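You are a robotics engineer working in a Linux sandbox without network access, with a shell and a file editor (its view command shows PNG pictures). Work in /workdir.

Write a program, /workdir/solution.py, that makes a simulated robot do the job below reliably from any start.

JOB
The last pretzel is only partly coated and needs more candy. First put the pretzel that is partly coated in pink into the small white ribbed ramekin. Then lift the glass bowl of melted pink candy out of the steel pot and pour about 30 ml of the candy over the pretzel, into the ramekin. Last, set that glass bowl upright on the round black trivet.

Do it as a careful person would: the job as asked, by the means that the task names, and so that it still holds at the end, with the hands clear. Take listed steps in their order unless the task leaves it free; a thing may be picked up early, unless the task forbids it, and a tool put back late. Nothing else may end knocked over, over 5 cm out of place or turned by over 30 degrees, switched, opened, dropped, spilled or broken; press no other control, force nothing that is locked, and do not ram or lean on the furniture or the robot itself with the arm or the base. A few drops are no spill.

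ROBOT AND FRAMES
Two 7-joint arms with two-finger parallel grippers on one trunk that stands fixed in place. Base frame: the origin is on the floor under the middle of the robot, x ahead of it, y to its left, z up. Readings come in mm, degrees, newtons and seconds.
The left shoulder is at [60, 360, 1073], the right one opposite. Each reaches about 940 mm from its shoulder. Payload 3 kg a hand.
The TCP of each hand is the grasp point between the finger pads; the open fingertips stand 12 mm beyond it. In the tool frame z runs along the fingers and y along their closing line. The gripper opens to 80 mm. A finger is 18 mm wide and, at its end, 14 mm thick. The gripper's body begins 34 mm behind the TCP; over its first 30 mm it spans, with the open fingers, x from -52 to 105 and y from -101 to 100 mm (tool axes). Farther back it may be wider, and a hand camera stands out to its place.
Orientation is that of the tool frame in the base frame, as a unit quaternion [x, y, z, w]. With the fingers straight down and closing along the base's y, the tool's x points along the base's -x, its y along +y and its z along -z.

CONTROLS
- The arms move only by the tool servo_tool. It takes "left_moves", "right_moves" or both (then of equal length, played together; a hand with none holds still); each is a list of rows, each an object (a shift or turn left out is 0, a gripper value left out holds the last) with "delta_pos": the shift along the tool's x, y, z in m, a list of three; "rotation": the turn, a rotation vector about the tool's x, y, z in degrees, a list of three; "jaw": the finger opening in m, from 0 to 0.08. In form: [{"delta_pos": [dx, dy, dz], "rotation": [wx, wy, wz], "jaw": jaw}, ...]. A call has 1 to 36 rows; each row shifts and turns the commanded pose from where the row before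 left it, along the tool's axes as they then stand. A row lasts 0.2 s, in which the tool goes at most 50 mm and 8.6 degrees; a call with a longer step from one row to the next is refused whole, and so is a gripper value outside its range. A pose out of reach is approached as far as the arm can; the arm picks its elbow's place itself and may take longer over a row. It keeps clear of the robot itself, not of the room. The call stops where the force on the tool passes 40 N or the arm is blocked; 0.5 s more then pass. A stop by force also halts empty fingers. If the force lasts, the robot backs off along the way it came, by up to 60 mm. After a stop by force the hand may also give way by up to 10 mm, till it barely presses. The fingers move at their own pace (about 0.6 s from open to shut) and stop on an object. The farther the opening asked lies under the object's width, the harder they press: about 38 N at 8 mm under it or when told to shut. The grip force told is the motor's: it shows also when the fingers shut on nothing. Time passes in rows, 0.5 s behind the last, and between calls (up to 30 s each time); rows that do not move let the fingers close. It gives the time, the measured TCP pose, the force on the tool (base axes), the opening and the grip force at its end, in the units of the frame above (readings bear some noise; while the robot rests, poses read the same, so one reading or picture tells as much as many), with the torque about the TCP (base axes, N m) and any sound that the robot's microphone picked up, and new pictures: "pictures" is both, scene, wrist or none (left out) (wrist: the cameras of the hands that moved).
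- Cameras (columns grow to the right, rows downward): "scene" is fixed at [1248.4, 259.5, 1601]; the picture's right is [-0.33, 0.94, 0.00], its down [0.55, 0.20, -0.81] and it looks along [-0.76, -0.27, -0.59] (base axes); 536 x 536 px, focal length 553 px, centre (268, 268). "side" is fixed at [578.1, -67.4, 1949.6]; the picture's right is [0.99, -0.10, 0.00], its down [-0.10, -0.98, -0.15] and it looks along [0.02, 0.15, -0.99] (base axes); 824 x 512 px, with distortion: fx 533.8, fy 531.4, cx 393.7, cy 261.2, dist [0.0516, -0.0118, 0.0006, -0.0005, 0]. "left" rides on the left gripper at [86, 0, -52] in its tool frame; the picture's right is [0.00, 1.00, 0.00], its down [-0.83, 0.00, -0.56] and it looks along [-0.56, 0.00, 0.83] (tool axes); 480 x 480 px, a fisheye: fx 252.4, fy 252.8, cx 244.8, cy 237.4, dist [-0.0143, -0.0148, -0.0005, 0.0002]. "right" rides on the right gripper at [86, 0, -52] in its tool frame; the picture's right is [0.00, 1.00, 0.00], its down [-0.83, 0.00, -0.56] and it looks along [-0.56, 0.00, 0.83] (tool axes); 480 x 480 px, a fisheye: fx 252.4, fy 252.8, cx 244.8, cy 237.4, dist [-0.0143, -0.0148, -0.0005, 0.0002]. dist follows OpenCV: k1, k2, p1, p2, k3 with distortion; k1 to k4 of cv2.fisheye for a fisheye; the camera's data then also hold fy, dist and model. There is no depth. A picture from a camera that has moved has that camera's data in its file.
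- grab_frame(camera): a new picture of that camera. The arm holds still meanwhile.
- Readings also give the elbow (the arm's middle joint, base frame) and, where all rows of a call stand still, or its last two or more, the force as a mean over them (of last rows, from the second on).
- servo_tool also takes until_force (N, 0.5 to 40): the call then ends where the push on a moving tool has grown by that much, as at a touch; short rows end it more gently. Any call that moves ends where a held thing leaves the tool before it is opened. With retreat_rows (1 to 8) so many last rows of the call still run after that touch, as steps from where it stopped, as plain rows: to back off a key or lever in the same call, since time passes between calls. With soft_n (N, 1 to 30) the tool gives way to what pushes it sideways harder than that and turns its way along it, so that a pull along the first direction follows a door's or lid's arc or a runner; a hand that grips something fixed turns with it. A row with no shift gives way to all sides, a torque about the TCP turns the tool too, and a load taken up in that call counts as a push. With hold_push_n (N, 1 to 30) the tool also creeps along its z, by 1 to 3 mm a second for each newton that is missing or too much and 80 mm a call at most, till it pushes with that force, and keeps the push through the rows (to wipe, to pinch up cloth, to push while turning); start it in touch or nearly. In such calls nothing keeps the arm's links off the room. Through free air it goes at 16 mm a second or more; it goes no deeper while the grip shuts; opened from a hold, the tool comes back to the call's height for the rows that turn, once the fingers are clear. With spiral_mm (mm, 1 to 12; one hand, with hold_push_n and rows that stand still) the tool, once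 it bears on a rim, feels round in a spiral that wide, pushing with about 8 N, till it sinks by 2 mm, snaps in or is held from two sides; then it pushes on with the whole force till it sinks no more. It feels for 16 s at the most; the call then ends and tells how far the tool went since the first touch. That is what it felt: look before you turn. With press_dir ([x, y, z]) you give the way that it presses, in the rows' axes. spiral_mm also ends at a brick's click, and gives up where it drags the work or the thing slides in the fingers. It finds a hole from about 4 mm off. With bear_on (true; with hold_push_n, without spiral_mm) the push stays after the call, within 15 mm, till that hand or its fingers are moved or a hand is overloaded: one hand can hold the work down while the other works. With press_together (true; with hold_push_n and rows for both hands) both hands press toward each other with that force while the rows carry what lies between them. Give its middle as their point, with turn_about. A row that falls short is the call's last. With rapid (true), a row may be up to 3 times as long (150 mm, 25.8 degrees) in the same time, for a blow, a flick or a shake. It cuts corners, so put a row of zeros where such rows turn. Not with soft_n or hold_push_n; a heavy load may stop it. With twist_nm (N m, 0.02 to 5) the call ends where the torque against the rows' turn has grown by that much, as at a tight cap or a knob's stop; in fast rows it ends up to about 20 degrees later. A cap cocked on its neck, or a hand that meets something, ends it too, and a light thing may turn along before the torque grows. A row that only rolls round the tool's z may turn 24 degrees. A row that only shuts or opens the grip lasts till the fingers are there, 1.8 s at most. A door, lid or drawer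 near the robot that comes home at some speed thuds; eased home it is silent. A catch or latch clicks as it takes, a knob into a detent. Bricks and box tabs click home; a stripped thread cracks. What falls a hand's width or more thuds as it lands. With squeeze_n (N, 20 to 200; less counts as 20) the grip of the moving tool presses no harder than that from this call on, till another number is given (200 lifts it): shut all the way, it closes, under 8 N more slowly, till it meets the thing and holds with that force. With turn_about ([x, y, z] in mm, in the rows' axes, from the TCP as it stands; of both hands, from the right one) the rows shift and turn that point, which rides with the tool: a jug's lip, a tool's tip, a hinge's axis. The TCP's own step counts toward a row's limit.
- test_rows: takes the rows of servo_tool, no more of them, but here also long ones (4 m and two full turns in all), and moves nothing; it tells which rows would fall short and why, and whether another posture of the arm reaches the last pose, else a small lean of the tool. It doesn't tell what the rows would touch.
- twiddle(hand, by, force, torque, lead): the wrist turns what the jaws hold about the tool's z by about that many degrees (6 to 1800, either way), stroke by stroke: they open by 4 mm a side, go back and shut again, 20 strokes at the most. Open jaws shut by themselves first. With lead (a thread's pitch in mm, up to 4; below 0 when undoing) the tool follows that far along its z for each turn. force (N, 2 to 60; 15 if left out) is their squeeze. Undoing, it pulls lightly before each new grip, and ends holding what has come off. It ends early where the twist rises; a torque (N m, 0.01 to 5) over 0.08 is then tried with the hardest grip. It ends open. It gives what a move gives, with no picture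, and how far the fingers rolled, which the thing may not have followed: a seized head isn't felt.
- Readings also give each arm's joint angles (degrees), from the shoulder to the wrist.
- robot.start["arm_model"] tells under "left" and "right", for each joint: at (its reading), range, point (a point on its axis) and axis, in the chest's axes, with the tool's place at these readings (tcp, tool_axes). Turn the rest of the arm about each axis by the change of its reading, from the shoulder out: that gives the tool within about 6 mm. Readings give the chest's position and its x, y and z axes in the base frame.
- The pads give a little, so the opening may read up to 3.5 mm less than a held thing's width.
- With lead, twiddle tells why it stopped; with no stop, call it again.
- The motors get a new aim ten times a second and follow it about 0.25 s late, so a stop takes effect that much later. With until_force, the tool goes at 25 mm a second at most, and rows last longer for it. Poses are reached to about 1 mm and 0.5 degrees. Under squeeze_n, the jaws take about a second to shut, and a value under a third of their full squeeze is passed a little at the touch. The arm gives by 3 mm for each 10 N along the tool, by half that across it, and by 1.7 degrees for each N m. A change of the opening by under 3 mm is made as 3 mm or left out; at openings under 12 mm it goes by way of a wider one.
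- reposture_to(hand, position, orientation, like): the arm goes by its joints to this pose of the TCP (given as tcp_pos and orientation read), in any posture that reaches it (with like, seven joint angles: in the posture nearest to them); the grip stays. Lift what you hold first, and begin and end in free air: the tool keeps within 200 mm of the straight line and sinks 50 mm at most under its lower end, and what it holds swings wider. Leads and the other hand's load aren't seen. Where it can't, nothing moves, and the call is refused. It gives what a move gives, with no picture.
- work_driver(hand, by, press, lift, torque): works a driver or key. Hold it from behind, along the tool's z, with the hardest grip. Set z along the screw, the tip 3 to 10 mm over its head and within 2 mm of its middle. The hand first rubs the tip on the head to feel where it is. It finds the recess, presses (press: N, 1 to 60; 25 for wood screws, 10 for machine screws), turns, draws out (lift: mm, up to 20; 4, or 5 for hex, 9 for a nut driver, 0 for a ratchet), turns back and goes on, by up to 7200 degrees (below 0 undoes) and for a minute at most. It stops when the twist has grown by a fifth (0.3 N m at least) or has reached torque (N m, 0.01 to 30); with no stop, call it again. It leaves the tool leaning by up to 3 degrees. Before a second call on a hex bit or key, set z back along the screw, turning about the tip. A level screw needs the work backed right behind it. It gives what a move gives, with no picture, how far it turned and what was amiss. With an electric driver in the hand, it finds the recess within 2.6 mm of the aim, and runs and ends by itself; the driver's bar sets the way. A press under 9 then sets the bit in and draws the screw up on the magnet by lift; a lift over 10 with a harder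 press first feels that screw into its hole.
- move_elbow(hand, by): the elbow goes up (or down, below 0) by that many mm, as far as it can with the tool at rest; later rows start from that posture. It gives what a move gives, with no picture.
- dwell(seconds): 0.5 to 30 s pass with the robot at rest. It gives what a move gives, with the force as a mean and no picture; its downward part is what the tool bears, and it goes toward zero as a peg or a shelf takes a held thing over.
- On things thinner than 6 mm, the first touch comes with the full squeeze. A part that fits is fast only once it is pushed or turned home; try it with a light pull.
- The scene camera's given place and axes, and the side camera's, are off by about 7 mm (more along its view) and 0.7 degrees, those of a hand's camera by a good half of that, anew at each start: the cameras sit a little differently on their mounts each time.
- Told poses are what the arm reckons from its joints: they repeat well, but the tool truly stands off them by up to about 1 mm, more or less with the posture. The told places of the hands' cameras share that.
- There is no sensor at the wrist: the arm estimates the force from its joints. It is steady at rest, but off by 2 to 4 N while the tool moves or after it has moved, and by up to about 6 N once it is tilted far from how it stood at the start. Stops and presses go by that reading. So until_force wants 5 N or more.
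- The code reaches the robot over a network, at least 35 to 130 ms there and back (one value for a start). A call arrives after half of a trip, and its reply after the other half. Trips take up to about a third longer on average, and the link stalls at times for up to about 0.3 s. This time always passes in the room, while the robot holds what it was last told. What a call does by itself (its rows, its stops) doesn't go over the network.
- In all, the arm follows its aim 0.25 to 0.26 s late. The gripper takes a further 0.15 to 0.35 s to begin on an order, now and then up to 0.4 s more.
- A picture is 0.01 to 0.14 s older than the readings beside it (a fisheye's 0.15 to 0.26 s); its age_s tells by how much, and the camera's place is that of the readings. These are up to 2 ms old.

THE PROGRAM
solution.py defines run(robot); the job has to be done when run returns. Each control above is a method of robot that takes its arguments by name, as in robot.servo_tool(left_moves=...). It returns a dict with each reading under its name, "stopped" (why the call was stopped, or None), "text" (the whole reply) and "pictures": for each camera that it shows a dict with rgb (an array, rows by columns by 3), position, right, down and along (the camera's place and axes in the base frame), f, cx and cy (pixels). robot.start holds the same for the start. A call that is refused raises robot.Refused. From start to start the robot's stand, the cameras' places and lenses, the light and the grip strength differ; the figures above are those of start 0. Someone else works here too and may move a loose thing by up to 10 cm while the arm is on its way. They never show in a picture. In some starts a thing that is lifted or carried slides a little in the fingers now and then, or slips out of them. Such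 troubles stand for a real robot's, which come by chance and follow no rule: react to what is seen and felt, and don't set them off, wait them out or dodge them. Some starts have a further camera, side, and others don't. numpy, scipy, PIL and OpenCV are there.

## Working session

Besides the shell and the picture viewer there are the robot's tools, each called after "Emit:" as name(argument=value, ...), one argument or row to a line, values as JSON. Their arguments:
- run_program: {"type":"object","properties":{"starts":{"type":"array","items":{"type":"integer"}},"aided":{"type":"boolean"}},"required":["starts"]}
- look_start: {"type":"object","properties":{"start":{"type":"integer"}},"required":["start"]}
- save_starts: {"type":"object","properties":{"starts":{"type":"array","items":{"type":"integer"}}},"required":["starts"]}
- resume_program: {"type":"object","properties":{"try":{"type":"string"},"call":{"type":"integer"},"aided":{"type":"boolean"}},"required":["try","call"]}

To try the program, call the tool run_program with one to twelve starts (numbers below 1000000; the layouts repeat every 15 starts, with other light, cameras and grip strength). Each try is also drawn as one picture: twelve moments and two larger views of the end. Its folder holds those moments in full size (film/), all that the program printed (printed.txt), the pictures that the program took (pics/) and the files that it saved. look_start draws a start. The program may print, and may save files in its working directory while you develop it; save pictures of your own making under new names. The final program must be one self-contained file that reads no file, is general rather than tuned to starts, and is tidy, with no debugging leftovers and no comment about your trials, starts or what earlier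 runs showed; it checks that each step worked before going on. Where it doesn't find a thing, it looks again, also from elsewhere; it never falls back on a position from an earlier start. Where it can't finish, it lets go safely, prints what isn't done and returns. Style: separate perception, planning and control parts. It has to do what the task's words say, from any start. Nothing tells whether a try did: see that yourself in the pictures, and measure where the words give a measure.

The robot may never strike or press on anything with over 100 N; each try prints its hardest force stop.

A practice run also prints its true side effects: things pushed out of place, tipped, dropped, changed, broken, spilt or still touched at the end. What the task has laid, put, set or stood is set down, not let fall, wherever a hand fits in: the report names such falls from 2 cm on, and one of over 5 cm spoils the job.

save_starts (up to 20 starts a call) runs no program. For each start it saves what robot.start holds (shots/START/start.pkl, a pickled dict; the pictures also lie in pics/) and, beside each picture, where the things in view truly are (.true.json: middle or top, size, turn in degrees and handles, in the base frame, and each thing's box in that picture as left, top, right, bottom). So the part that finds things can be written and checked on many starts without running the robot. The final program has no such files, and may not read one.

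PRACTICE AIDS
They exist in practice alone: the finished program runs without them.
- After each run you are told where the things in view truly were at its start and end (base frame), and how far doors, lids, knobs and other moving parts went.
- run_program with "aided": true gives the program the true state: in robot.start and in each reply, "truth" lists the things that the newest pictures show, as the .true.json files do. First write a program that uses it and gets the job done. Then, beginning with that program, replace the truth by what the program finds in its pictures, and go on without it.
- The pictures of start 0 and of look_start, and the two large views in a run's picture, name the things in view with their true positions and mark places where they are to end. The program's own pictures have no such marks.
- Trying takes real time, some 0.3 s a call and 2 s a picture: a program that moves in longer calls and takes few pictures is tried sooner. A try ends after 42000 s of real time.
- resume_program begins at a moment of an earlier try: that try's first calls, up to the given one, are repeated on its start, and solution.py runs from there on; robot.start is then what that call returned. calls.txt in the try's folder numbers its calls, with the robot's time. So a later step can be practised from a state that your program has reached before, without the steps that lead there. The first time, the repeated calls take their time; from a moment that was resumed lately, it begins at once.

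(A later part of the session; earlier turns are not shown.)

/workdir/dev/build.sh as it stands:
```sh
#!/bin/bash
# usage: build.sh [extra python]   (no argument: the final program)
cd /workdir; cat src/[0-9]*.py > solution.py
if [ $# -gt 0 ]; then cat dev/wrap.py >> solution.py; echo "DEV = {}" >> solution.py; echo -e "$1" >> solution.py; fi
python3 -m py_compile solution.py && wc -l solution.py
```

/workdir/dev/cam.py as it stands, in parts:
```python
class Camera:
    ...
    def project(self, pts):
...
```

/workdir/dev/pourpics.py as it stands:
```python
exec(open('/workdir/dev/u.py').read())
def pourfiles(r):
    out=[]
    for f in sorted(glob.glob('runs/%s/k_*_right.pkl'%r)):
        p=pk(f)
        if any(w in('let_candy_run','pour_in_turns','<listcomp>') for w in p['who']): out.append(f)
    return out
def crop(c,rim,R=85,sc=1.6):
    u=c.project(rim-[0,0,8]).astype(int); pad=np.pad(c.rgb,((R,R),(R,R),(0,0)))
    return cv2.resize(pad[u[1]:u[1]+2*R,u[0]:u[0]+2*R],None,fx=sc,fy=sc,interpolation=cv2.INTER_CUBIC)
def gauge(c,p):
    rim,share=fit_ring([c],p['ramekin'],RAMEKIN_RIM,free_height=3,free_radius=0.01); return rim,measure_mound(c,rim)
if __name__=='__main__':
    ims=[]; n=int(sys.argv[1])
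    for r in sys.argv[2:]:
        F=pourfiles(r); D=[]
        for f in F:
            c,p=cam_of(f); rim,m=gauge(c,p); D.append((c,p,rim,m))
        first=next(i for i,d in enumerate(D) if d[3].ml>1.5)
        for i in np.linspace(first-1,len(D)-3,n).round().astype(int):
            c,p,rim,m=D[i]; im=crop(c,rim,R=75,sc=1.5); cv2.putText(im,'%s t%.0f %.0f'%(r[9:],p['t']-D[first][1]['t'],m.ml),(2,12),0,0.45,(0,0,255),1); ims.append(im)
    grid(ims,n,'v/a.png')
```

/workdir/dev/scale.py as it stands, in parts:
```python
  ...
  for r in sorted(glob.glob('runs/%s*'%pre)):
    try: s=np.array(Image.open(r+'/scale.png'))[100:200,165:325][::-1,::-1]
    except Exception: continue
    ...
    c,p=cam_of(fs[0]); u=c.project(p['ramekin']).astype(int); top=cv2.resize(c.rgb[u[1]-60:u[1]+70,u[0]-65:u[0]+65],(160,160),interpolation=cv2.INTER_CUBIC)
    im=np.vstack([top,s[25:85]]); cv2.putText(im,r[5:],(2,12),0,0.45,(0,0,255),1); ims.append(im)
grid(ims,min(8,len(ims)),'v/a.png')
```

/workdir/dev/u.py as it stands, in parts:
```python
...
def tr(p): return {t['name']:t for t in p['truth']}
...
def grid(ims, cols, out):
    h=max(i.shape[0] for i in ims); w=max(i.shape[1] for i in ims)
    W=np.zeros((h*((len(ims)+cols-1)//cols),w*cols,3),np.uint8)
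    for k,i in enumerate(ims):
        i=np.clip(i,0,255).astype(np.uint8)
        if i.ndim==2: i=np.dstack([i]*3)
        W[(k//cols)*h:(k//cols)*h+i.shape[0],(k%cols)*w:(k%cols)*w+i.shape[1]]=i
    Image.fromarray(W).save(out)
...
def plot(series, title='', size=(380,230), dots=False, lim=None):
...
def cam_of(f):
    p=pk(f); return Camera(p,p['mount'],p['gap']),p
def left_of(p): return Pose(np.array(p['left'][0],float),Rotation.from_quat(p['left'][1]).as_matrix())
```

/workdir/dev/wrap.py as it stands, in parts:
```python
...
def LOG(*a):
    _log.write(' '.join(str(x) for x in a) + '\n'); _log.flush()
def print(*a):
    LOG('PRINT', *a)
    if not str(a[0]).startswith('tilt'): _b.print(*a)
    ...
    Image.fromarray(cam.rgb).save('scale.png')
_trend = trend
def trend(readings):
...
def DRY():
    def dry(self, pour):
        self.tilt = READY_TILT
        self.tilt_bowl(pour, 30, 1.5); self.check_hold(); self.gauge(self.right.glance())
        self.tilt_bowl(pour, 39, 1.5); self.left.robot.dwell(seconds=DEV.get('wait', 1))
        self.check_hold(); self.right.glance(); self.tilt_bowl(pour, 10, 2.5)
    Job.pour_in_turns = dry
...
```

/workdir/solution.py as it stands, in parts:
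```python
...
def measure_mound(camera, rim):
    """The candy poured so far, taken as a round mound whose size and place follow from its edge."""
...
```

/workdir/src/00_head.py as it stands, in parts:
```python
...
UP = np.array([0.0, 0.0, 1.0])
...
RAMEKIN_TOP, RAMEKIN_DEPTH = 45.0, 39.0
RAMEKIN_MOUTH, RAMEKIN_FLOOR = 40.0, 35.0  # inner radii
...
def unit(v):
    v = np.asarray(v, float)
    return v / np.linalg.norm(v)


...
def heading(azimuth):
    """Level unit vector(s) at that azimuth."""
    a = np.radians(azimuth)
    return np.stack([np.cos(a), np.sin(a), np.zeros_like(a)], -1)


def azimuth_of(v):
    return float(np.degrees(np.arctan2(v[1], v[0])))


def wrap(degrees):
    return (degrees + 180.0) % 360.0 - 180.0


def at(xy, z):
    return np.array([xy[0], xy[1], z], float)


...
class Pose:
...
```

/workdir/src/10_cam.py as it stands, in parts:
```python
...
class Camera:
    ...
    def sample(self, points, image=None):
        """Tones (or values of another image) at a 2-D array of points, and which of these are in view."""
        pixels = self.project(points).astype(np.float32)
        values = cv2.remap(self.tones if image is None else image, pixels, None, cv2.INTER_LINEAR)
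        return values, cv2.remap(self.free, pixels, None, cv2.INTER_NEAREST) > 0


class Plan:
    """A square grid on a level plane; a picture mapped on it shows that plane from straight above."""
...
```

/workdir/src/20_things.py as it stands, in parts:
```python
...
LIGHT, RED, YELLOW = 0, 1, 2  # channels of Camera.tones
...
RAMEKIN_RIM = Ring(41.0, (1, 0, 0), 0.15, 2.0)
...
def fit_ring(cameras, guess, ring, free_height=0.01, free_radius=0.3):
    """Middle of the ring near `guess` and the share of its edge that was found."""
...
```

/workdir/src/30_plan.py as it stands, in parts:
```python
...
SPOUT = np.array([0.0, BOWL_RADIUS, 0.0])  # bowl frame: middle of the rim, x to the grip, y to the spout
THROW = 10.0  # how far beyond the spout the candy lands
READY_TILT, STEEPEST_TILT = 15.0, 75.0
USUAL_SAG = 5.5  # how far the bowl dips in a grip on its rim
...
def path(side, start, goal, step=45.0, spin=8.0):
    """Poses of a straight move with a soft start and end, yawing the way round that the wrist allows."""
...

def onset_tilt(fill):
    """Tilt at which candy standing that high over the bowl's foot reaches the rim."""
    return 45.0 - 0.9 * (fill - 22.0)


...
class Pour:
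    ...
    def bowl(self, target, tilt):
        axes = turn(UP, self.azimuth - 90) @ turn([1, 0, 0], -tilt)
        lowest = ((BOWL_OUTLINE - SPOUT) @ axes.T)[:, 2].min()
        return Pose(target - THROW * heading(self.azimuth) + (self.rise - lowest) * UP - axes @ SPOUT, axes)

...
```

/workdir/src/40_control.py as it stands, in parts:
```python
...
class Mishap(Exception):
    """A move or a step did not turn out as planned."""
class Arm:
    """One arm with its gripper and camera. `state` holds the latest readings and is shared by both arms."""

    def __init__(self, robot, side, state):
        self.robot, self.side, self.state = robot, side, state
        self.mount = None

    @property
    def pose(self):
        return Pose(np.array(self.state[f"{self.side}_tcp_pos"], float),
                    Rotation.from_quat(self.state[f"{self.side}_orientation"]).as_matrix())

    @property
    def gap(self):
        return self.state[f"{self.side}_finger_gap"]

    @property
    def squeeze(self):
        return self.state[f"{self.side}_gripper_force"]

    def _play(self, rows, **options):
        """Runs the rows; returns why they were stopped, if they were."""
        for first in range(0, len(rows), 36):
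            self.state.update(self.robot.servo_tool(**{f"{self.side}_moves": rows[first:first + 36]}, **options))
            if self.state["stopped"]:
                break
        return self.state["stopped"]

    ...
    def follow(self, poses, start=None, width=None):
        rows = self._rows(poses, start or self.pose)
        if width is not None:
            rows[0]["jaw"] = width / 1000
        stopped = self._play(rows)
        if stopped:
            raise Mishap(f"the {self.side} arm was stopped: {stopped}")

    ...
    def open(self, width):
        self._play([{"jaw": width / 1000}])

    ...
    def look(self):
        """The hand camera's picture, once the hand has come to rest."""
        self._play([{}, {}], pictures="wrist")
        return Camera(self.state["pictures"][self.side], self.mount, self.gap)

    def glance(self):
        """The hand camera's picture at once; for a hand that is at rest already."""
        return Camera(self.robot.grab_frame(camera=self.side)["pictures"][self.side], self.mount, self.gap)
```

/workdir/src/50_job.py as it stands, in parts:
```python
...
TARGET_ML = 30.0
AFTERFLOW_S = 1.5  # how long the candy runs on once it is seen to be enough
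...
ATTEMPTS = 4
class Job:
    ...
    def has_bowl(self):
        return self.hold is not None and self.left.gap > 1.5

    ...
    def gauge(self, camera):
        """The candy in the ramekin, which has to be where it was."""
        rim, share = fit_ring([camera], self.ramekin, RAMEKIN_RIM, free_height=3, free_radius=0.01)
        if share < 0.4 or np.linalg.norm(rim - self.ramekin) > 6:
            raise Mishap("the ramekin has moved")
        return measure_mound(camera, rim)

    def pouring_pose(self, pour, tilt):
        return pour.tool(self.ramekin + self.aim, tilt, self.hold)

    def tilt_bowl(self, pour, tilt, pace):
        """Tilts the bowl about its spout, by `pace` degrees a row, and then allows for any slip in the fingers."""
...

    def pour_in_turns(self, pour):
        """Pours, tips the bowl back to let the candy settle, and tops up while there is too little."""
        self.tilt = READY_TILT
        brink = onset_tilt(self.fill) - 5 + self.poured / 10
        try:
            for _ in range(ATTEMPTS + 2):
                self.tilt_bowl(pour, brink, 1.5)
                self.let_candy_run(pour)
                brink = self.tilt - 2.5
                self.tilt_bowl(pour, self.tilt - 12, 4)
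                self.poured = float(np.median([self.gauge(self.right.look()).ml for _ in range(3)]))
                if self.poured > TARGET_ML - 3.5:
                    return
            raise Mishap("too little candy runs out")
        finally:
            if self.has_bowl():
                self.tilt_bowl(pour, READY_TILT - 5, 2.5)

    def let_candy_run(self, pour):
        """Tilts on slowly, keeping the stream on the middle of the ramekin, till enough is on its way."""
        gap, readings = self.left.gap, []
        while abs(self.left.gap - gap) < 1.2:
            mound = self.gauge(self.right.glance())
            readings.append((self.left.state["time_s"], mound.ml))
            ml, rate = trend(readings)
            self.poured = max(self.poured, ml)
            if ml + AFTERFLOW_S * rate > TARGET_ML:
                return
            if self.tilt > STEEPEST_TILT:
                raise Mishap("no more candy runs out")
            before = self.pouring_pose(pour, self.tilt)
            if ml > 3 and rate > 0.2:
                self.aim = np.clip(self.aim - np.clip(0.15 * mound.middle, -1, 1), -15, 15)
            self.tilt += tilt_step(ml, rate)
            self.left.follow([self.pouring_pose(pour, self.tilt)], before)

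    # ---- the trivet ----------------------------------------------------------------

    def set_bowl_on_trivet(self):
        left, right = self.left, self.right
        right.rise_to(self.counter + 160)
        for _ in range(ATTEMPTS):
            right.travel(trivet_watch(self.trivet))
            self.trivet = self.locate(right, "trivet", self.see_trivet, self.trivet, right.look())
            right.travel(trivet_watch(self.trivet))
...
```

```bash
cd /workdir; python3 - <<'E'
exec(open('dev/u.py').read())
r='runs/030_start31/'
ims=[cv2.resize(np.array(Image.open(r+f))[80:240,165:325][::-1,::-1],(225,225)) for f in('scale0.png','scale.png')]
for k in (19,25,30,35,63):
    c,p=cam_of(r+'k_%03d_right.pkl'%k); u=c.project(p['ramekin']).astype(int)
    ims.append(cv2.resize(c.rgb[u[1]-80:u[1]+80,u[0]-80:u[0]+80],(225,225),interpolation=cv2.INTER_CUBIC))
    rim,share=fit_ring([c],p['ramekin'],RAMEKIN_RIM,free_height=3,free_radius=0.01)
    # wall contact height
    az=np.arange(0,360,5.); z=np.arange(0,39,0.25); rr=35+4*z/39
    P=rim+heading(az)[:,None]*rr[:,None]+(z-39)[:,None]*UP
    t,_=c.sample(P); far=np.abs(wrap(az-azimuth_of(rim-c.pos)))<50
    h=[(z[np.flatnonzero(row>0.24)[-1]] if (row>0.24).any() else np.nan) for row in t[far][...,1]]
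    print(k,rim,round(share,2),np.nanpercentile(h,[10,50,90]))
grid(ims,7,'v/a.png')
E
```

```text
19 [649.32 -60.46 959.96] 0.88 [23.73 24.25 25.  ]
25 [649.79 -61.15 959.62] 0.99 [23.   24.   24.25]
30 [649.45 -60.15 960.11] 0.98 [23.98 24.25 24.75]
35 [648.4  -61.15 960.91] 1.0 [22.98 26.12 26.75]
63 [648.47 -61.37 960.57] 1.0 [22.62 27.62 29.  ]
```

View /workdir/v/a.png

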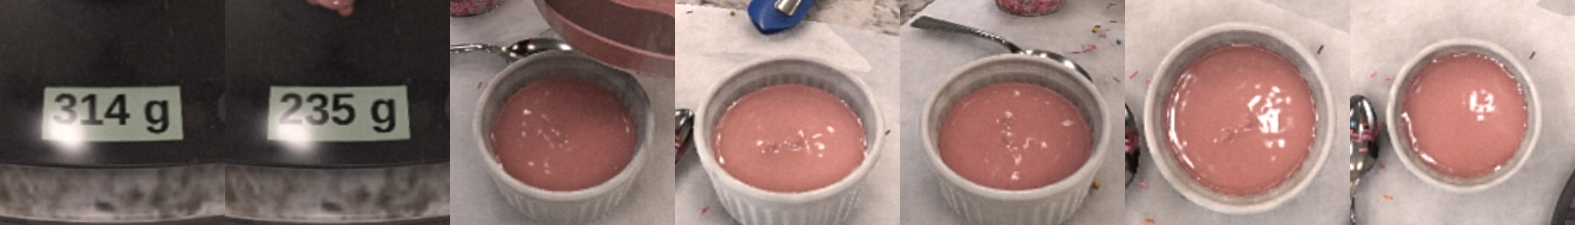

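```bash
cd /workdir; cat > src/25_candy.py <<'E'
# ======================================================================================
# Perception: the candy in the ramekin
# ======================================================================================

# Thick candy spreads as a slab of nearly even height, so the area that it covers tells how much there is.
SLAB_EDGE = 9.0  # height of the slab's outline over the ramekin's floor
PRETZEL_AREA = 1500.0  # mm^2
AREA_PER_ML = 80.0


@dataclass(frozen=True)
class Puddle:
    ml: float
    middle: np.ndarray  # from the middle of the ramekin


def measure_puddle(camera, rim):
    """The candy poured so far; behind the near wall it is taken to go on as it is last seen."""
    middle = rim - (RAMEKIN_DEPTH - SLAB_EDGE) * UP
    plan = Plan(middle, RAMEKIN_MOUTH + 8, 0.5)
    offsets = plan.points - middle
    radius = np.linalg.norm(offsets, axis=-1)
    tones, seen = camera.sample(plan.points)
    sight = camera.pos - plan.points
    mouth = plan.points + sight * ((rim[2] - plan.z) / sight[..., 2:])
    seen &= np.linalg.norm(mouth - rim, axis=-1) < RAMEKIN_MOUTH - 1.5

    nearest = ndimage.distance_transform_edt(~seen, return_distances=False, return_indices=True)
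    pink = (tones[..., RED] > 0.24)[tuple(nearest)] & (radius < np.where(seen, RAMEKIN_MOUTH + 2, RAMEKIN_FLOOR + 1))
    pink = cv2.morphologyEx(pink.astype(np.uint8), cv2.MORPH_CLOSE, np.ones((7, 7), np.uint8))
    pink = ndimage.binary_fill_holes(pink).astype(np.uint8)
    pink = cv2.morphologyEx(pink, cv2.MORPH_OPEN, cv2.getStructuringElement(cv2.MORPH_ELLIPSE, (25, 25))) > 0
    if not pink.any():
        return Puddle(0.0, np.zeros(3))
    return Puddle(max(pink.sum() * plan.step ** 2 - PRETZEL_AREA, 0.0) / AREA_PER_ML, offsets[pink].mean(0))


def trend(readings):
    """Present value and growth per second of (time, value) readings; a stray one among them is outvoted."""
    times, values = np.array(readings[-6:]).T
    if len(times) < 4:
        return float(np.median(values)), 0.0
    rate = max(theilslopes(values, times)[0], 0.0)
    return float(np.median(values + rate * (times[-1] - times))), rate


E
sed -i 's/measure_mound/measure_puddle/' dev/pourpics.py
cat > dev/series.py <<'E'
__name__='x'
exec(open('/workdir/dev/pourpics.py').read())
ims=[]; PRETZEL_AREA=0; AREA_PER_ML=100
for pre in sys.argv[1:]:
  for r in sorted(glob.glob('runs/%s*'%pre)):
    r=r[5:]; D=[cam_of(f) for f in pourfiles(r)[-40:]]
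    if not D: continue
    M=[gauge(*d)[1] for d in D]; ml=np.array([m.ml for m in M]); t=np.array([d[1]['t'] for d in D]); tl=np.array([d[1]['tilt'] for d in D]); aim=np.array([d[1]['aim'] for d in D])
    i=max(int(np.argmax(ml>ml[:5].mean()+1))-5,0); t=t-t[i]; mid=np.array([m.middle for m in M])
    print(r,'A0 %.1f'%ml[0],'last',ml[-7:-3],'final',ml[-3:],'mid',mid[-1,:2],'aim',aim[-1,:2])
    ims.append(plot([(t[i:],ml[i:]),(t[i:],mid[i:,0]),(t[i:],mid[i:,1]),(t[i:],np.maximum(5*(tl[i:]-tl[i]),-10)),(t[i:],aim[i:,0]),(t[i:],aim[i:,1])],r+' A,x,y,5tilt from %.0f,aim'%tl[i],size=(360,250),lim=(0,max(t[-1],1),-15,45)))
grid(ims,min(4,len(ims)),'v/a.png')
E
python3 dev/series.py 020
```

```text
020_start24 A0 12.2 last [42.99 42.78 42.71 43.98] final [45.94 46.76 45.75] mid [-0.12  3.83] aim [-10.03 -13.63]
020_start28 A0 13.9 last [42.   41.3  45.07 43.39] final [46.15 46.26 46.15] mid [0.09 2.98] aim [-12.63 -10.63]
020_start30 A0 12.4 last [24.09 27.96 31.03 33.12] final [37.18 37.23 37.29] mid [-3.59 -2.45] aim [4.92 3.44]
020_start31 A0 12.3 last [33.3  34.28 37.12 37.92] final [43.42 43.18 43.45] mid [0.07 2.96] aim [-2.25 -5.45]
```

View /workdir/v/a.png

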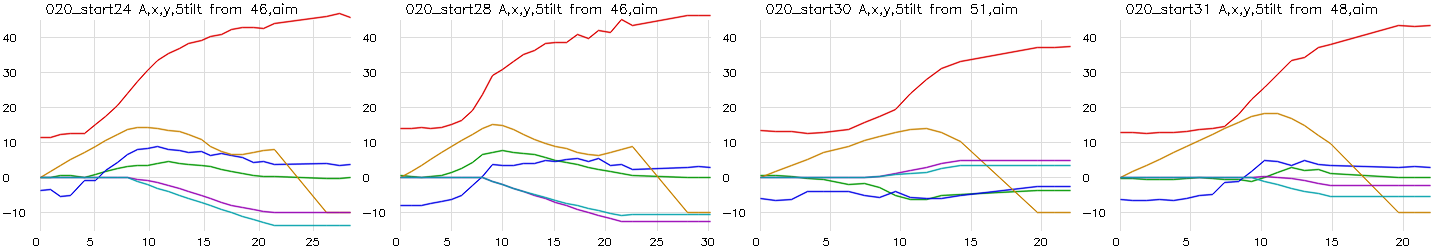

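```bash
cd /workdir; sed -i 's/^PRETZEL_AREA = 1500.0/PRETZEL_AREA = 1250.0/; s/^AREA_PER_ML = 80.0/AREA_PER_ML = 124.0/' src/25_candy.py
cat > dev/flowdata.py <<'E'
__name__='x'
exec(open('/workdir/dev/pourpics.py').read())
import os
def flow(r,redo=False):
    f='runs/%s/flow.npy'%r
    if redo or not os.path.exists(f):
        R=[]
        for k in pourfiles(r):
            c,p=cam_of(k); m=gauge(c,p)[1]; b=left_of(p)@Pose(*p['held'])
            R.append([p['t'],p['tilt'],np.degrees(np.arccos(b.axes[2,2])),m.ml,*m.middle[:2],*p['aim'][:2],'let_candy_run' in p['who'],tr(p)['glass dipping bowl']['tilt'] if p['truth'] else np.nan])
        np.save(f,np.array(R,float))
    return np.load(f)
exec(open('/workdir/dev/weights.py').read())
E
echo "GRAMS={'020_start30':24,'020_start31':30}" > dev/weights.py
cat > dev/t.py <<'E'
exec(open('/workdir/dev/flowdata.py').read())
ims=[];ims2=[]
RS=['020_start24','020_start28','020_start30','020_start31']; F=[flow(r) for r in RS]
def sim(D,th0,tau,c=9.5):
    V=np.zeros(len(D))
    for i in range(1,len(D)):
        V[i]=V[i-1]+max(c*(D[i-1,2]-th0)-V[i-1],0)*(1-np.exp(-(D[i,0]-D[i-1,0])/tau))
    return V
for tau in (3,4,5,6,8,11):
    out=[]
    for r,D in zip(RS,F):
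        D=D[D[:,8]>0][-24:]; ok=(D[:,3]<21)&(D[:,3]>2)
        s=least_squares(lambda x:(sim(D,x[0],tau)-D[:,3])[ok],[D[ok][0,2]-1]); V=sim(D,s.x[0],tau)
        out.append('%.1f rms %.2f end %.1f |'%(s.x[0],np.sqrt(np.mean(s.fun**2)),V[-1]))
        if tau==6: ims.append(plot([(D[:,0],D[:,3]),(D[:,0],V),(D[:,0],10*(D[:,2]-D[:,1])),(D[:,0],5*(D[:,2]-D[0,2]))],r+' gauge model 10*lag 5tilt',size=(360,230)))
    print(tau,*out)
print([np.nanmean((D[:,9]-D[:,2])[D[:,8]>0]).round(1) for D in F])
grid(ims,4,'v/a.png')
E
python3 dev/t.py
```

```text
3 47.0 rms 1.01 end 19.9 | 47.1 rms 1.44 end 18.8 | 51.9 rms 1.31 end 14.7 | 49.9 rms 1.90 end 17.5 |
4 46.8 rms 1.03 end 20.5 | 46.9 rms 1.45 end 19.1 | 51.8 rms 1.32 end 14.8 | 49.6 rms 1.81 end 17.8 |
5 46.6 rms 1.16 end 20.8 | 46.7 rms 1.49 end 19.2 | 51.6 rms 1.38 end 14.9 | 49.4 rms 1.70 end 18.0 |
6 46.4 rms 1.29 end 21.0 | 46.5 rms 1.54 end 19.4 | 51.5 rms 1.48 end 14.8 | 49.2 rms 1.70 end 18.1 |
8 46.1 rms 1.55 end 21.4 | 46.2 rms 1.67 end 19.7 | 51.2 rms 1.69 end 14.6 | 48.9 rms 1.73 end 18.4 |
11 45.6 rms 1.84 end 22.1 | 45.7 rms 1.94 end 20.8 | 50.9 rms 1.94 end 14.4 | 48.4 rms 1.89 end 18.7 |
[np.float64(-0.2), np.float64(-0.6), np.float64(-4.9), np.float64(-2.8)]
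```

View /workdir/v/a.png

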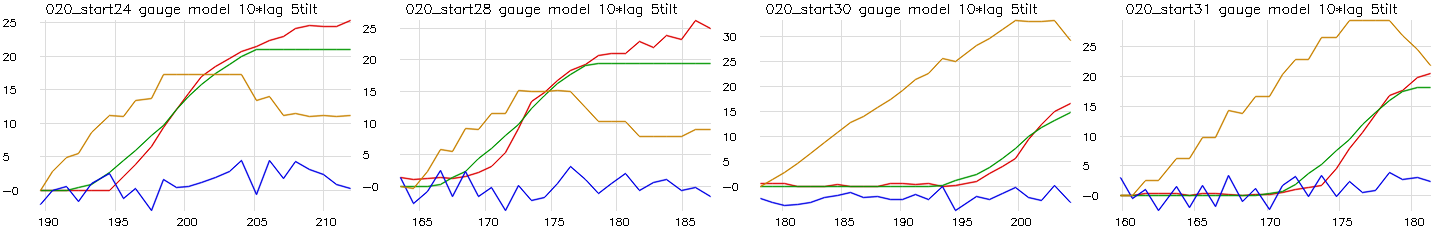

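```bash
cd /workdir; python3 - <<'E'
s=open('src/25_candy.py').read()
s=s.replace('''AREA_PER_ML = 124.0
''','''AREA_PER_ML = 124.0
GAUGE_RANGE = 21.0  # ml; beyond that the wall hems the slab in and the area tells too little
ML_PER_DEGREE = 9.5  # what leaves the bowl as it is tilted farther
FLOW_LAG = 7.0  # s by which the flow follows the tilt
''')
s=s[:s.index('def trend')]+'''@dataclass
class Flow:
    """Running estimate of the amount poured and the ml a second: the tilting drives it, the puddle corrects it."""
    ml: float
    rate: float = 0.0

    def update(self, seconds, tilted, seen):
        self.rate = max(self.rate + (ML_PER_DEGREE * tilted - self.rate * seconds) / FLOW_LAG, 0.0)
        self.ml += self.rate * seconds
        if seen < GAUGE_RANGE or seen > self.ml:
            surprise = float(np.clip(seen - self.ml, -3, 5))
            self.ml += 0.5 * surprise
            self.rate += 0.12 * surprise


'''
open('src/25_candy.py','w').write(s)

s=open('src/30_plan.py').read()
s=s.replace('''THROW = 10.0  # how far beyond the spout the candy lands
''','''CURL = 2.0  # how far behind the spout the candy lands
''').replace("target - THROW * heading","target + CURL * heading")
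a=s.index('def onset_tilt'); b=s.index('@dataclass(frozen=True)\nclass Pour')
s=s[:a]+'''def brink_tilt(fill):
    """Tilt at which candy standing that high over the bowl's foot comes near the rim."""
    return 42.5 - 1.1 * (fill - 22.0)


def tilt_speed(rate):
    """Degrees a second for a calm stream; the bowl goes back if the flow, in ml a second, is too strong."""
    return float(np.clip(0.3 * (2.6 - rate), -0.6, 0.17))


def steer(aim, puddle, side):
    """Next aim, such that the puddle grows a little to the watching camera's `side` of the ramekin's middle."""
    wanted = 4 * side + (np.clip(1.5 * (3 * side - puddle.middle), -9, 9) if puddle.ml > 3 else 0)
    return aim + np.clip(wanted - aim, -1.5, 1.5)


'''+s[b:]
open('src/30_plan.py','w').write(s)

s=open('src/50_job.py').read()
s=s.replace("return measure_mound(camera, rim)","return measure_puddle(camera, rim)")
a=s.index('    def pour_in_turns'); b=s.index('    # ---- the trivet')
s=s[:a]+'''    def pour_in_turns(self, pour):
        """Pours, tips the bowl back to let the candy settle, and tops up while there is too little."""
        self.tilt = READY_TILT
        brink = brink_tilt(self.fill) + self.poured / ML_PER_DEGREE
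        try:
            for _ in range(ATTEMPTS + 2):
                self.tilt_bowl(pour, brink, 1.5)
                self.let_candy_run(pour)
                brink = self.tilt - 2
                self.tilt_bowl(pour, self.tilt - 12, 4)
                seen = float(np.median([self.gauge(self.right.look()).ml for _ in range(3)]))
                self.poured = seen if seen < GAUGE_RANGE else max(seen, self.poured)
                if self.poured > TARGET_ML - 4:
                    return
            raise Mishap("too little candy runs out")
        finally:
            if self.has_bowl():
                self.tilt_bowl(pour, READY_TILT - 5, 2.5)

    def let_candy_run(self, pour):
        """Tilts on slowly, keeping the stream on the pretzel, till enough is on its way or the bowl slips."""
        arm, flow = self.left, Flow(self.poured)
        gap, tilted, then = arm.gap, 0.0, arm.time
        side = unit(at(self.right.pose.pos - self.ramekin, 0))
        while abs(arm.gap - gap) < 1.2:
            puddle = self.gauge(self.right.glance())
            seconds, then = arm.time - then, arm.time
            flow.update(seconds, tilted, puddle.ml)
            self.poured = flow.ml + AFTERFLOW_S * flow.rate
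            if self.poured + flow.rate * seconds / 2 > TARGET_ML:
                return
            if self.tilt > STEEPEST_TILT:
                raise Mishap("no more candy runs out")
            before = self.pouring_pose(pour, self.tilt)
            tilted = tilt_speed(flow.rate) * seconds
            self.tilt += tilted
            self.aim = steer(self.aim, puddle, side)
            arm.follow([self.pouring_pose(pour, self.tilt)], before)

'''+s[b:]
open('src/50_job.py','w').write(s)

s=open('src/40_control.py').read()
s=s.replace('''    def _play(self''','''    @property
    def time(self):
        return self.state["time_s"]

    def _play(self''')
open('src/40_control.py','w').write(s)

s=open('dev/wrap.py').read()
a=s.index('_trend = trend'); b=s.index('def DRY')
s=s[:a]+'''_upd = Flow.update
def _upd2(self, seconds, tilted, seen):
    _upd(self, seconds, tilted, seen); j = _job[0]
    LOG('POUR t %.1f tilt %.2f raw %.1f ml %.1f rate %.2f aim %s' % (j.left.time, j.tilt, seen, self.ml, self.rate, np.round(j.aim[:2], 1).tolist()))
Flow.update = _upd2
'''+s[b:]
open('dev/wrap.py','w').write(s)
E
grep -n "onset_tilt\|THROW\|trend\|theil" src/*; sed -i '/theilslopes/d' src/00_head.py; dev/build.sh "DEV['weigh']=1"
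```

```text
src/00_head.py:13:from scipy.stats import theilslopes
1389 solution.py
```

Emit:
run_program(
  starts=[32,33,34,35,36,37],
  aided=true,
)

```text
start 32: the program ran to its end; ended at 299 s after 256 calls; force stops 0; side effects: ramekin was pushed out of place; picture: runs/031_start32/film.png
truly, at the start (base frame, mm): pink dipped pretzel middle [610.0, -209.0, 937.0], turned -90.0 degrees; ramekin middle [700.0, -60.0, 938.0], turned -90.0 degrees; glass dipping bowl middle [640.0, 277.0, 1038.0], turned -90.0 degrees; trivet middle [610.0, -210.0, 924.0], turned -90.0 degrees; steamer insert middle [649.0, 280.0, 1025.0], turned -79.0 degrees; steel pot middle [648.0, 280.0, 988.0], turned -80.0 degrees; small glass bowl middle [618.0, 105.0, 934.0], turned -90.0 degrees; ribbed spoon middle [631.0, 20.0, 923.0], turned -6.0 degrees; parchment sheet middle [691.0, 26.0, 917.0], its own corners [[539.0, 300.0, 915.0], [546.0, -271.0, 926.0], [840.0, -191.0, 948.0], [844.0, 300.0, 915.0]], 99% lying open; kitchen towel middle [689.0, 395.0, 917.0], its own corners [[523.0, 566.0, 917.0], [569.0, 198.0, 917.0], [853.0, 224.0, 917.0], [815.0, 588.0, 917.0]], 100% lying open
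truly, at the end (base frame, mm): pink dipped pretzel middle [651.0, -568.0, 945.0], turned -82.0 degrees; ramekin middle [650.0, -563.0, 956.0], turned -82.0 degrees; glass dipping bowl middle [611.0, -215.0, 970.0], turned -32.0 degrees; trivet middle [610.0, -210.0, 924.0], turned -90.0 degrees; kitchen scale middle [635.0, -565.0, 924.0], turned -90.0 degrees; kitchen scale tare button middle [549.0, -620.0, 934.0], slid to -0.0 (shut 0.0, open 2.0); steamer insert middle [648.0, 286.0, 1025.0], turned -84.0 degrees; lid middle [850.0, -575.0, 974.0], turned -87.0 degrees; treat box middle [850.0, -575.0, 945.0], turned -87.0 degrees; steel pot middle [648.0, 287.0, 988.0], turned -84.0 degrees; dial middle [870.0, -430.0, 963.0], turned to 0.0 degrees (shut 0.0, open 355.0); kitchen timer middle [870.0, -430.0, 932.0], turned -105.0 degrees; kitchen towel middle [689.0, 395.0, 917.0], its own corners [[523.0, 566.0, 917.0], [569.0, 198.0, 917.0], [852.0, 224.0, 917.0], [815.0, 588.0, 917.0]], 100% lying open; small glass bowl middle [618.0, 105.0, 934.0], turned -90.0 degrees; parchment box lid middle [833.0, -237.0, 956.0], turned to -0.0 degrees (shut 0.0, open 150.0); parchment paper box middle [833.0, -237.0, 935.0], turned -143.0 degrees
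truly, parts that move: parchment box lid turns from 0 (shut) to 150 (open) degrees: -0 at the start, -0 to -0 on the way, -0 at the end; dial turns from 0 (shut) to 355 (open) degrees: 0 at the start, 0 to 0 on the way, 0 at the end; kitchen scale tare button slides from 0 (shut) to 2 (open) mm: -0 at the start, -0 to -0 on the way, -0 at the end
Trying the bowl again: the left arm was stopped: stopped in row 8 (left hand): the held thing left the tool; the commanded pose is now the measured one.
Done, with about 30 ml of candy poured.

start 33: the program ran to its end; ended at 300 s after 262 calls; force stops 0; side effects: none; picture: runs/031_start33/film.png
truly, at the start (base frame, mm): pink dipped pretzel middle [660.0, -209.0, 937.0], turned -90.0 degrees; ramekin middle [750.0, -60.0, 938.0], turned -90.0 degrees; glass dipping bowl middle [690.0, 277.0, 1038.0], turned -90.0 degrees; trivet middle [660.0, -210.0, 924.0], turned -90.0 degrees; steamer insert middle [699.0, 280.0, 1025.0], turned -80.0 degrees; steel pot middle [699.0, 279.0, 988.0], turned -80.0 degrees; small glass bowl middle [668.0, 105.0, 934.0], turned -90.0 degrees; ribbed spoon middle [681.0, 20.0, 923.0], turned -6.0 degrees; parchment sheet middle [741.0, 26.0, 917.0], its own corners [[589.0, 300.0, 915.0], [596.0, -272.0, 926.0], [890.0, -191.0, 947.0], [894.0, 300.0, 915.0]], 99% lying open; kitchen towel middle [739.0, 395.0, 917.0], its own corners [[573.0, 566.0, 917.0], [619.0, 198.0, 917.0], [903.0, 224.0, 917.0], [865.0, 588.0, 917.0]], 100% lying open
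truly, at the end (base frame, mm): pink dipped pretzel middle [752.0, -52.0, 928.0], turned -91.0 degrees; ramekin middle [751.0, -47.0, 938.0], turned -93.0 degrees; glass dipping bowl middle [658.0, -216.0, 970.0], turned -35.0 degrees; trivet middle [660.0, -210.0, 924.0], turned -90.0 degrees; parchment sheet middle [741.0, 26.0, 918.0], its own corners [[589.0, 300.0, 915.0], [596.0, -272.0, 926.0], [885.0, -186.0, 958.0], [894.0, 300.0, 915.0]], 99% lying open; ribbed spoon middle [681.0, 20.0, 923.0], turned -6.0 degrees; small glass bowl middle [668.0, 105.0, 934.0], turned -90.0 degrees; spoon rest middle [970.0, 0.0, 929.0], turned 0.0 degrees; parchment box lid middle [883.0, -237.0, 956.0], turned to -0.0 degrees (shut 0.0, open 150.0); parchment paper box middle [883.0, -237.0, 935.0], turned -143.0 degrees; candy-coated spoon middle [968.0, -8.0, 934.0], turned 1.0 degrees; steamer insert middle [699.0, 280.0, 1025.0], turned -79.0 degrees; steel pot middle [698.0, 279.0, 988.0], turned -79.0 degrees; kitchen towel middle [739.0, 395.0, 917.0], its own corners [[573.0, 566.0, 917.0], [619.0, 198.0, 917.0], [903.0, 224.0, 917.0], [865.0, 588.0, 917.0]], 100% lying open; plain pretzel middle [975.0, 357.0, 945.0], turned -155.0 degrees
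truly, parts that move: parchment box lid turns from 0 (shut) to 150 (open) degrees: -0 at the start, -0 to -0 on the way, -0 at the end; dial turns from 0 (shut) to 355 (open) degrees: 0 at the start, 0 to 0 on the way, 0 at the end; kitchen scale tare button slides from 0 (shut) to 2 (open) mm: -0 at the start, -0 to -0 on the way, -0 at the end
Done, with about 29 ml of candy poured.
Traceback (most recent call last):
  File "solution.py", line 1385, in run
    if DEV.get('weigh'): WEIGH(j)
                         ~~~~~^^^
  File "solution.py", line 1353, in WEIGH
    R.shut(); R.move(Pose(g + [0, 0, 130], Q), step=15)
              ~~~~~~^^^^^^^^^^^^^^^^^^^^^^^^^^^^^^^^^^^
  File "solution.py", line 823, in move
    self.follow(path(self.side, self.pose, goal, step, spin), width=width)
    ~~~~~~~~~~~^^^^^^^^^^^^^^^^^^^^^^^^^^^^^^^^^^^^^^^^^^^^^^^^^^^^^^^^^^^
  File "solution.py", line 819, in follow
    raise Mishap(f"the {self.side} arm was stopped: {stopped}")
<run_path>.Mishap: the right arm was stopped: stopped in row 6 (right hand): the held thing left the tool; the commanded pose is now the measured one

start 34: the program ran to its end; ended at 270 s after 205 calls; force stops 0; side effects: ramekin was pushed out of place; picture: runs/031_start34/film.png
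truly, at the start (base frame, mm): pink dipped pretzel middle [560.0, -209.0, 937.0], turned -90.0 degrees; ramekin middle [650.0, -60.0, 938.0], turned -90.0 degrees; glass dipping bowl middle [590.0, 277.0, 1038.0], turned -90.0 degrees; trivet middle [560.0, -210.0, 924.0], turned -90.0 degrees; steamer insert middle [599.0, 280.0, 1025.0], turned -79.0 degrees; steel pot middle [598.0, 280.0, 988.0], turned -80.0 degrees; small glass bowl middle [568.0, 105.0, 934.0], turned -90.0 degrees; kitchen towel middle [639.0, 395.0, 917.0], its own corners [[473.0, 566.0, 917.0], [519.0, 198.0, 917.0], [803.0, 224.0, 917.0], [765.0, 588.0, 917.0]], 100% lying open; parchment box lid middle [783.0, -237.0, 956.0], turned to -0.0 degrees (shut 0.0, open 150.0); dial middle [820.0, -430.0, 963.0], turned to 0.0 degrees (shut 0.0, open 355.0); ribbed spoon middle [581.0, 20.0, 923.0], turned -6.0 degrees; parchment sheet middle [641.0, 26.0, 917.0], its own corners [[489.0, 300.0, 915.0], [496.0, -271.0, 926.0], [789.0, -190.0, 949.0], [794.0, 300.0, 915.0]], 99% lying open; parchment paper box middle [783.0, -237.0, 935.0], turned -143.0 degrees; kitchen timer middle [820.0, -430.0, 932.0], turned -105.0 degrees; plain pretzel middle [874.0, 357.0, 945.0], turned -155.0 degrees; kitchen scale middle [585.0, -565.0, 924.0], turned -90.0 degrees
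truly, at the end (base frame, mm): pink dipped pretzel middle [599.0, -568.0, 945.0], turned -90.0 degrees; ramekin middle [600.0, -562.0, 956.0], turned -92.0 degrees; glass dipping bowl middle [561.0, -216.0, 970.0], turned -29.0 degrees; trivet middle [560.0, -210.0, 924.0], turned -90.0 degrees; kitchen scale middle [585.0, -565.0, 924.0], turned -90.0 degrees; kitchen scale tare button middle [499.0, -620.0, 934.0], slid to -0.0 (shut 0.0, open 2.0); steamer insert middle [599.0, 280.0, 1025.0], turned -80.0 degrees; steel pot middle [598.0, 279.0, 988.0], turned -80.0 degrees; lid middle [800.0, -575.0, 974.0], turned -87.0 degrees; treat box middle [800.0, -575.0, 945.0], turned -87.0 degrees; dial middle [820.0, -430.0, 963.0], turned to 0.0 degrees (shut 0.0, open 355.0); kitchen towel middle [639.0, 395.0, 917.0], its own corners [[473.0, 566.0, 917.0], [519.0, 198.0, 917.0], [803.0, 224.0, 917.0], [765.0, 588.0, 917.0]], 100% lying open; fourth island drawer middle [683.0, -422.0, 778.0], slid to 0.0 (shut 0.0, open 420.0); kitchen timer middle [820.0, -430.0, 932.0], turned -105.0 degrees; small glass bowl middle [568.0, 105.0, 934.0], turned -90.0 degrees; parchment box lid middle [783.0, -237.0, 956.0], turned to -0.0 degrees (shut 0.0, open 150.0)
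truly, parts that move: parchment box lid turns from 0 (shut) to 150 (open) degrees: -0 at the start, -0 to -0 on the way, -0 at the end; dial turns from 0 (shut) to 355 (open) degrees: 0 at the start, 0 to 0 on the way, 0 at the end; fourth island drawer slides from 0 (shut) to 420 (open) mm: 0 at the start, 0 to 0 on the way, 0 at the end; third island drawer slides from 0 (shut) to 420 (open) mm: 0 at the start, 0 to 0 on the way, 0 at the end; kitchen scale tare button slides from 0 (shut) to 2 (open) mm: -0 at the start, -0 to -0 on the way, -0 at the end
Done, with about 30 ml of candy poured.

start 35: the program ran to its end; ended at 308 s after 265 calls; force stops 0; side effects: ramekin was pushed out of place; picture: runs/031_start35/film.png
truly, at the start (base frame, mm): pink dipped pretzel middle [610.0, -209.0, 937.0], turned -90.0 degrees; ramekin middle [700.0, -60.0, 938.0], turned -90.0 degrees; glass dipping bowl middle [640.0, 277.0, 1038.0], turned -90.0 degrees; trivet middle [610.0, -210.0, 924.0], turned -90.0 degrees; steamer insert middle [649.0, 280.0, 1025.0], turned -79.0 degrees; steel pot middle [648.0, 280.0, 988.0], turned -80.0 degrees; small glass bowl middle [618.0, 105.0, 934.0], turned -90.0 degrees; parchment box lid middle [833.0, -237.0, 956.0], turned to -0.0 degrees (shut 0.0, open 150.0); ribbed spoon middle [631.0, 20.0, 923.0], turned -6.0 degrees; parchment paper box middle [833.0, -237.0, 935.0], turned -143.0 degrees; parchment sheet middle [691.0, 26.0, 918.0], its own corners [[539.0, 300.0, 915.0], [546.0, -271.0, 926.0], [837.0, -187.0, 955.0], [844.0, 300.0, 915.0]], 99% lying open; kitchen scale middle [635.0, -565.0, 924.0], turned -90.0 degrees
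truly, at the end (base frame, mm): pink dipped pretzel middle [651.0, -568.0, 945.0], turned -83.0 degrees; ramekin middle [650.0, -563.0, 956.0], turned -84.0 degrees; glass dipping bowl middle [610.0, -213.0, 970.0], turned -26.0 degrees; trivet middle [610.0, -210.0, 924.0], turned -90.0 degrees; kitchen scale middle [635.0, -565.0, 924.0], turned -90.0 degrees; kitchen scale tare button middle [549.0, -620.0, 934.0], slid to -0.0 (shut 0.0, open 2.0); steamer insert middle [649.0, 280.0, 1025.0], turned -79.0 degrees; lid middle [850.0, -575.0, 974.0], turned -87.0 degrees; treat box middle [850.0, -575.0, 945.0], turned -87.0 degrees; steel pot middle [648.0, 279.0, 988.0], turned -80.0 degrees; dial middle [870.0, -430.0, 963.0], turned to 0.0 degrees (shut 0.0, open 355.0); kitchen timer middle [870.0, -430.0, 932.0], turned -105.0 degrees; kitchen towel middle [689.0, 395.0, 917.0], its own corners [[523.0, 566.0, 917.0], [569.0, 198.0, 917.0], [853.0, 224.0, 917.0], [815.0, 588.0, 917.0]], 100% lying open; small glass bowl middle [618.0, 105.0, 934.0], turned -90.0 degrees; parchment box lid middle [833.0, -237.0, 956.0], turned to -0.0 degrees (shut 0.0, open 150.0); parchment paper box middle [833.0, -237.0, 935.0], turned -143.0 degrees
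truly, parts that move: parchment box lid turns from 0 (shut) to 150 (open) degrees: -0 at the start, -0 to -0 on the way, -0 at the end; dial turns from 0 (shut) to 355 (open) degrees: 0 at the start, 0 to 0 on the way, 0 at the end; fourth island drawer slides from 0 (shut) to 420 (open) mm: 0 at the start, 0 to 0 on the way, 0 at the end; kitchen scale tare button slides from 0 (shut) to 2 (open) mm: -0 at the start, -0 to -0 on the way, -0 at the end
Done, with about 29 ml of candy poured.

start 36: the program ran to its end; ended at 289 s after 231 calls; force stops 0; side effects: ramekin was pushed out of place; picture: runs/031_start36/film.png
truly, at the start (base frame, mm): pink dipped pretzel middle [660.0, -209.0, 937.0], turned -90.0 degrees; ramekin middle [750.0, -60.0, 938.0], turned -90.0 degrees; glass dipping bowl middle [690.0, 277.0, 1038.0], turned -90.0 degrees; trivet middle [660.0, -210.0, 924.0], turned -90.0 degrees; steamer insert middle [699.0, 280.0, 1025.0], turned -79.0 degrees; steel pot middle [698.0, 280.0, 988.0], turned -80.0 degrees; small glass bowl middle [668.0, 105.0, 934.0], turned -90.0 degrees; ribbed spoon middle [681.0, 20.0, 923.0], turned -6.0 degrees; kitchen towel middle [739.0, 395.0, 917.0], its own corners [[573.0, 566.0, 917.0], [619.0, 198.0, 917.0], [903.0, 224.0, 917.0], [865.0, 588.0, 917.0]], 100% lying open; parchment sheet middle [741.0, 26.0, 917.0], its own corners [[589.0, 300.0, 915.0], [596.0, -271.0, 926.0], [889.0, -190.0, 949.0], [894.0, 300.0, 915.0]], 99% lying open
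truly, at the end (base frame, mm): pink dipped pretzel middle [700.0, -568.0, 945.0], turned -90.0 degrees; ramekin middle [700.0, -563.0, 956.0], turned -91.0 degrees; glass dipping bowl middle [661.0, -213.0, 970.0], turned -24.0 degrees; trivet middle [660.0, -210.0, 924.0], turned -90.0 degrees; kitchen scale middle [685.0, -565.0, 924.0], turned -90.0 degrees; kitchen scale tare button middle [599.0, -620.0, 934.0], slid to -0.0 (shut 0.0, open 2.0); lid middle [900.0, -575.0, 974.0], turned -87.0 degrees; treat box middle [900.0, -575.0, 945.0], turned -87.0 degrees; steamer insert middle [699.0, 280.0, 1025.0], turned -79.0 degrees; dial middle [920.0, -430.0, 963.0], turned to 0.0 degrees (shut 0.0, open 355.0); steel pot middle [698.0, 279.0, 988.0], turned -79.0 degrees; kitchen timer middle [920.0, -430.0, 932.0], turned -105.0 degrees; kitchen towel middle [739.0, 395.0, 917.0], its own corners [[573.0, 566.0, 917.0], [619.0, 198.0, 917.0], [903.0, 224.0, 917.0], [865.0, 588.0, 917.0]], 100% lying open; small glass bowl middle [668.0, 105.0, 934.0], turned -90.0 degrees; parchment box lid middle [883.0, -237.0, 956.0], turned to -0.0 degrees (shut 0.0, open 150.0); parchment paper box middle [883.0, -237.0, 935.0], turned -143.0 degrees
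truly, parts that move: parchment box lid turns from 0 (shut) to 150 (open) degrees: -0 at the start, -0 to -0 on the way, -0 at the end; dial turns from 0 (shut) to 355 (open) degrees: 0 at the start, 0 to 0 on the way, 0 at the end; kitchen scale tare button slides from 0 (shut) to 2 (open) mm: -0 at the start, -0 to -0 on the way, -0 at the end
Done, with about 30 ml of candy poured.

start 37: the program ran to its end; ended at 288 s after 237 calls; force stops 0; side effects: ramekin was pushed out of place; picture: runs/031_start37/film.png
truly, at the start (base frame, mm): pink dipped pretzel middle [560.0, -209.0, 937.0], turned -90.0 degrees; ramekin middle [650.0, -60.0, 938.0], turned -90.0 degrees; glass dipping bowl middle [590.0, 277.0, 1038.0], turned -90.0 degrees; trivet middle [560.0, -210.0, 924.0], turned -90.0 degrees; steamer insert middle [599.0, 280.0, 1025.0], turned -79.0 degrees; steel pot middle [598.0, 280.0, 988.0], turned -80.0 degrees; small glass bowl middle [568.0, 105.0, 934.0], turned -90.0 degrees; ribbed spoon middle [581.0, 20.0, 923.0], turned -6.0 degrees; parchment sheet middle [641.0, 26.0, 917.0], its own corners [[489.0, 300.0, 915.0], [496.0, -271.0, 926.0], [790.0, -191.0, 947.0], [794.0, 300.0, 915.0]], 99% lying open; parchment box lid middle [783.0, -237.0, 956.0], turned to -0.0 degrees (shut 0.0, open 150.0)
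truly, at the end (base frame, mm): pink dipped pretzel middle [601.0, -569.0, 945.0], turned -89.0 degrees; ramekin middle [601.0, -564.0, 956.0], turned -91.0 degrees; glass dipping bowl middle [563.0, -213.0, 970.0], turned -27.0 degrees; trivet middle [560.0, -210.0, 924.0], turned -90.0 degrees; kitchen scale middle [585.0, -565.0, 924.0], turned -90.0 degrees; kitchen scale tare button middle [499.0, -620.0, 934.0], slid to -0.0 (shut 0.0, open 2.0); steamer insert middle [599.0, 280.0, 1025.0], turned -79.0 degrees; lid middle [800.0, -575.0, 974.0], turned -87.0 degrees; steel pot middle [598.0, 279.0, 988.0], turned -79.0 degrees; treat box middle [800.0, -575.0, 945.0], turned -87.0 degrees; dial middle [820.0, -430.0, 963.0], turned to 0.0 degrees (shut 0.0, open 355.0); kitchen towel middle [639.0, 395.0, 917.0], its own corners [[473.0, 566.0, 917.0], [519.0, 198.0, 917.0], [803.0, 224.0, 917.0], [765.0, 588.0, 917.0]], 100% lying open; kitchen timer middle [820.0, -430.0, 932.0], turned -105.0 degrees; small glass bowl middle [568.0, 105.0, 934.0], turned -90.0 degrees; parchment box lid middle [783.0, -237.0, 956.0], turned to -0.0 degrees (shut 0.0, open 150.0); parchment paper box middle [783.0, -237.0, 935.0], turned -143.0 degrees
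truly, parts that move: parchment box lid turns from 0 (shut) to 150 (open) degrees: -0 at the start, -0 to -0 on the way, -0 at the end; dial turns from 0 (shut) to 355 (open) degrees: 0 at the start, 0 to 0 on the way, 0 at the end; fourth island drawer slides from 0 (shut) to 420 (open) mm: 0 at the start, 0 to 0 on the way, 0 at the end; kitchen scale tare button slides from 0 (shut) to 2 (open) mm: -0 at the start, -0 to -0 on the way, -0 at the end
Done, with about 29 ml of candy poured.
```

```bash
cd /workdir; sed -i 's/\[100:200,165:325\]/[90:200,165:325]/; s/s\[25:85\]/s[20:100]/' dev/scale.py; python3 dev/scale.py 031; cp v/a.png v/b.png
cat > dev/pourplot.py <<'E'
exec(open('/workdir/dev/u.py').read())
ims=[]
for pre in sys.argv[1:]:
  for r in sorted(glob.glob('runs/%s*'%pre)):
    P=np.array([[float(x) for x in (l.split()[2],l.split()[4],l.split()[6],l.split()[8],l.split()[10])]+eval(l.split('aim')[1]) for l in open(r+'/log.txt') if l.startswith('POUR')])
    if not len(P): continue
    n=len(P); P=P[-32:]; t=P[:,0]-P[-1,0]
    ims.append(plot([(t,P[:,2]),(t,P[:,3]),(t,P[:,4]*5),(t,(P[:,1]-P[0,1])*2),(t,P[:,5]),(t,P[:,6])],r[9:]+' n%d tilt %.1f raw ml 5rate aim'%(n,P[-1,1]),size=(320,220),lim=(-32,0,-12,32)))
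grid(ims,min(len(ims),3),'v/a.png')
E
python3 dev/pourplot.py 031; python3 - <<'E'
from PIL import Image
a,b=Image.open('v/a.png'),Image.open('v/b.png'); c=Image.new('RGB',(max(a.width,b.width),a.height+b.height)); c.paste(b,(0,0)); c.paste(a,(0,b.height)); c.save('v/a.png')
E
```

```text
(no output)
```

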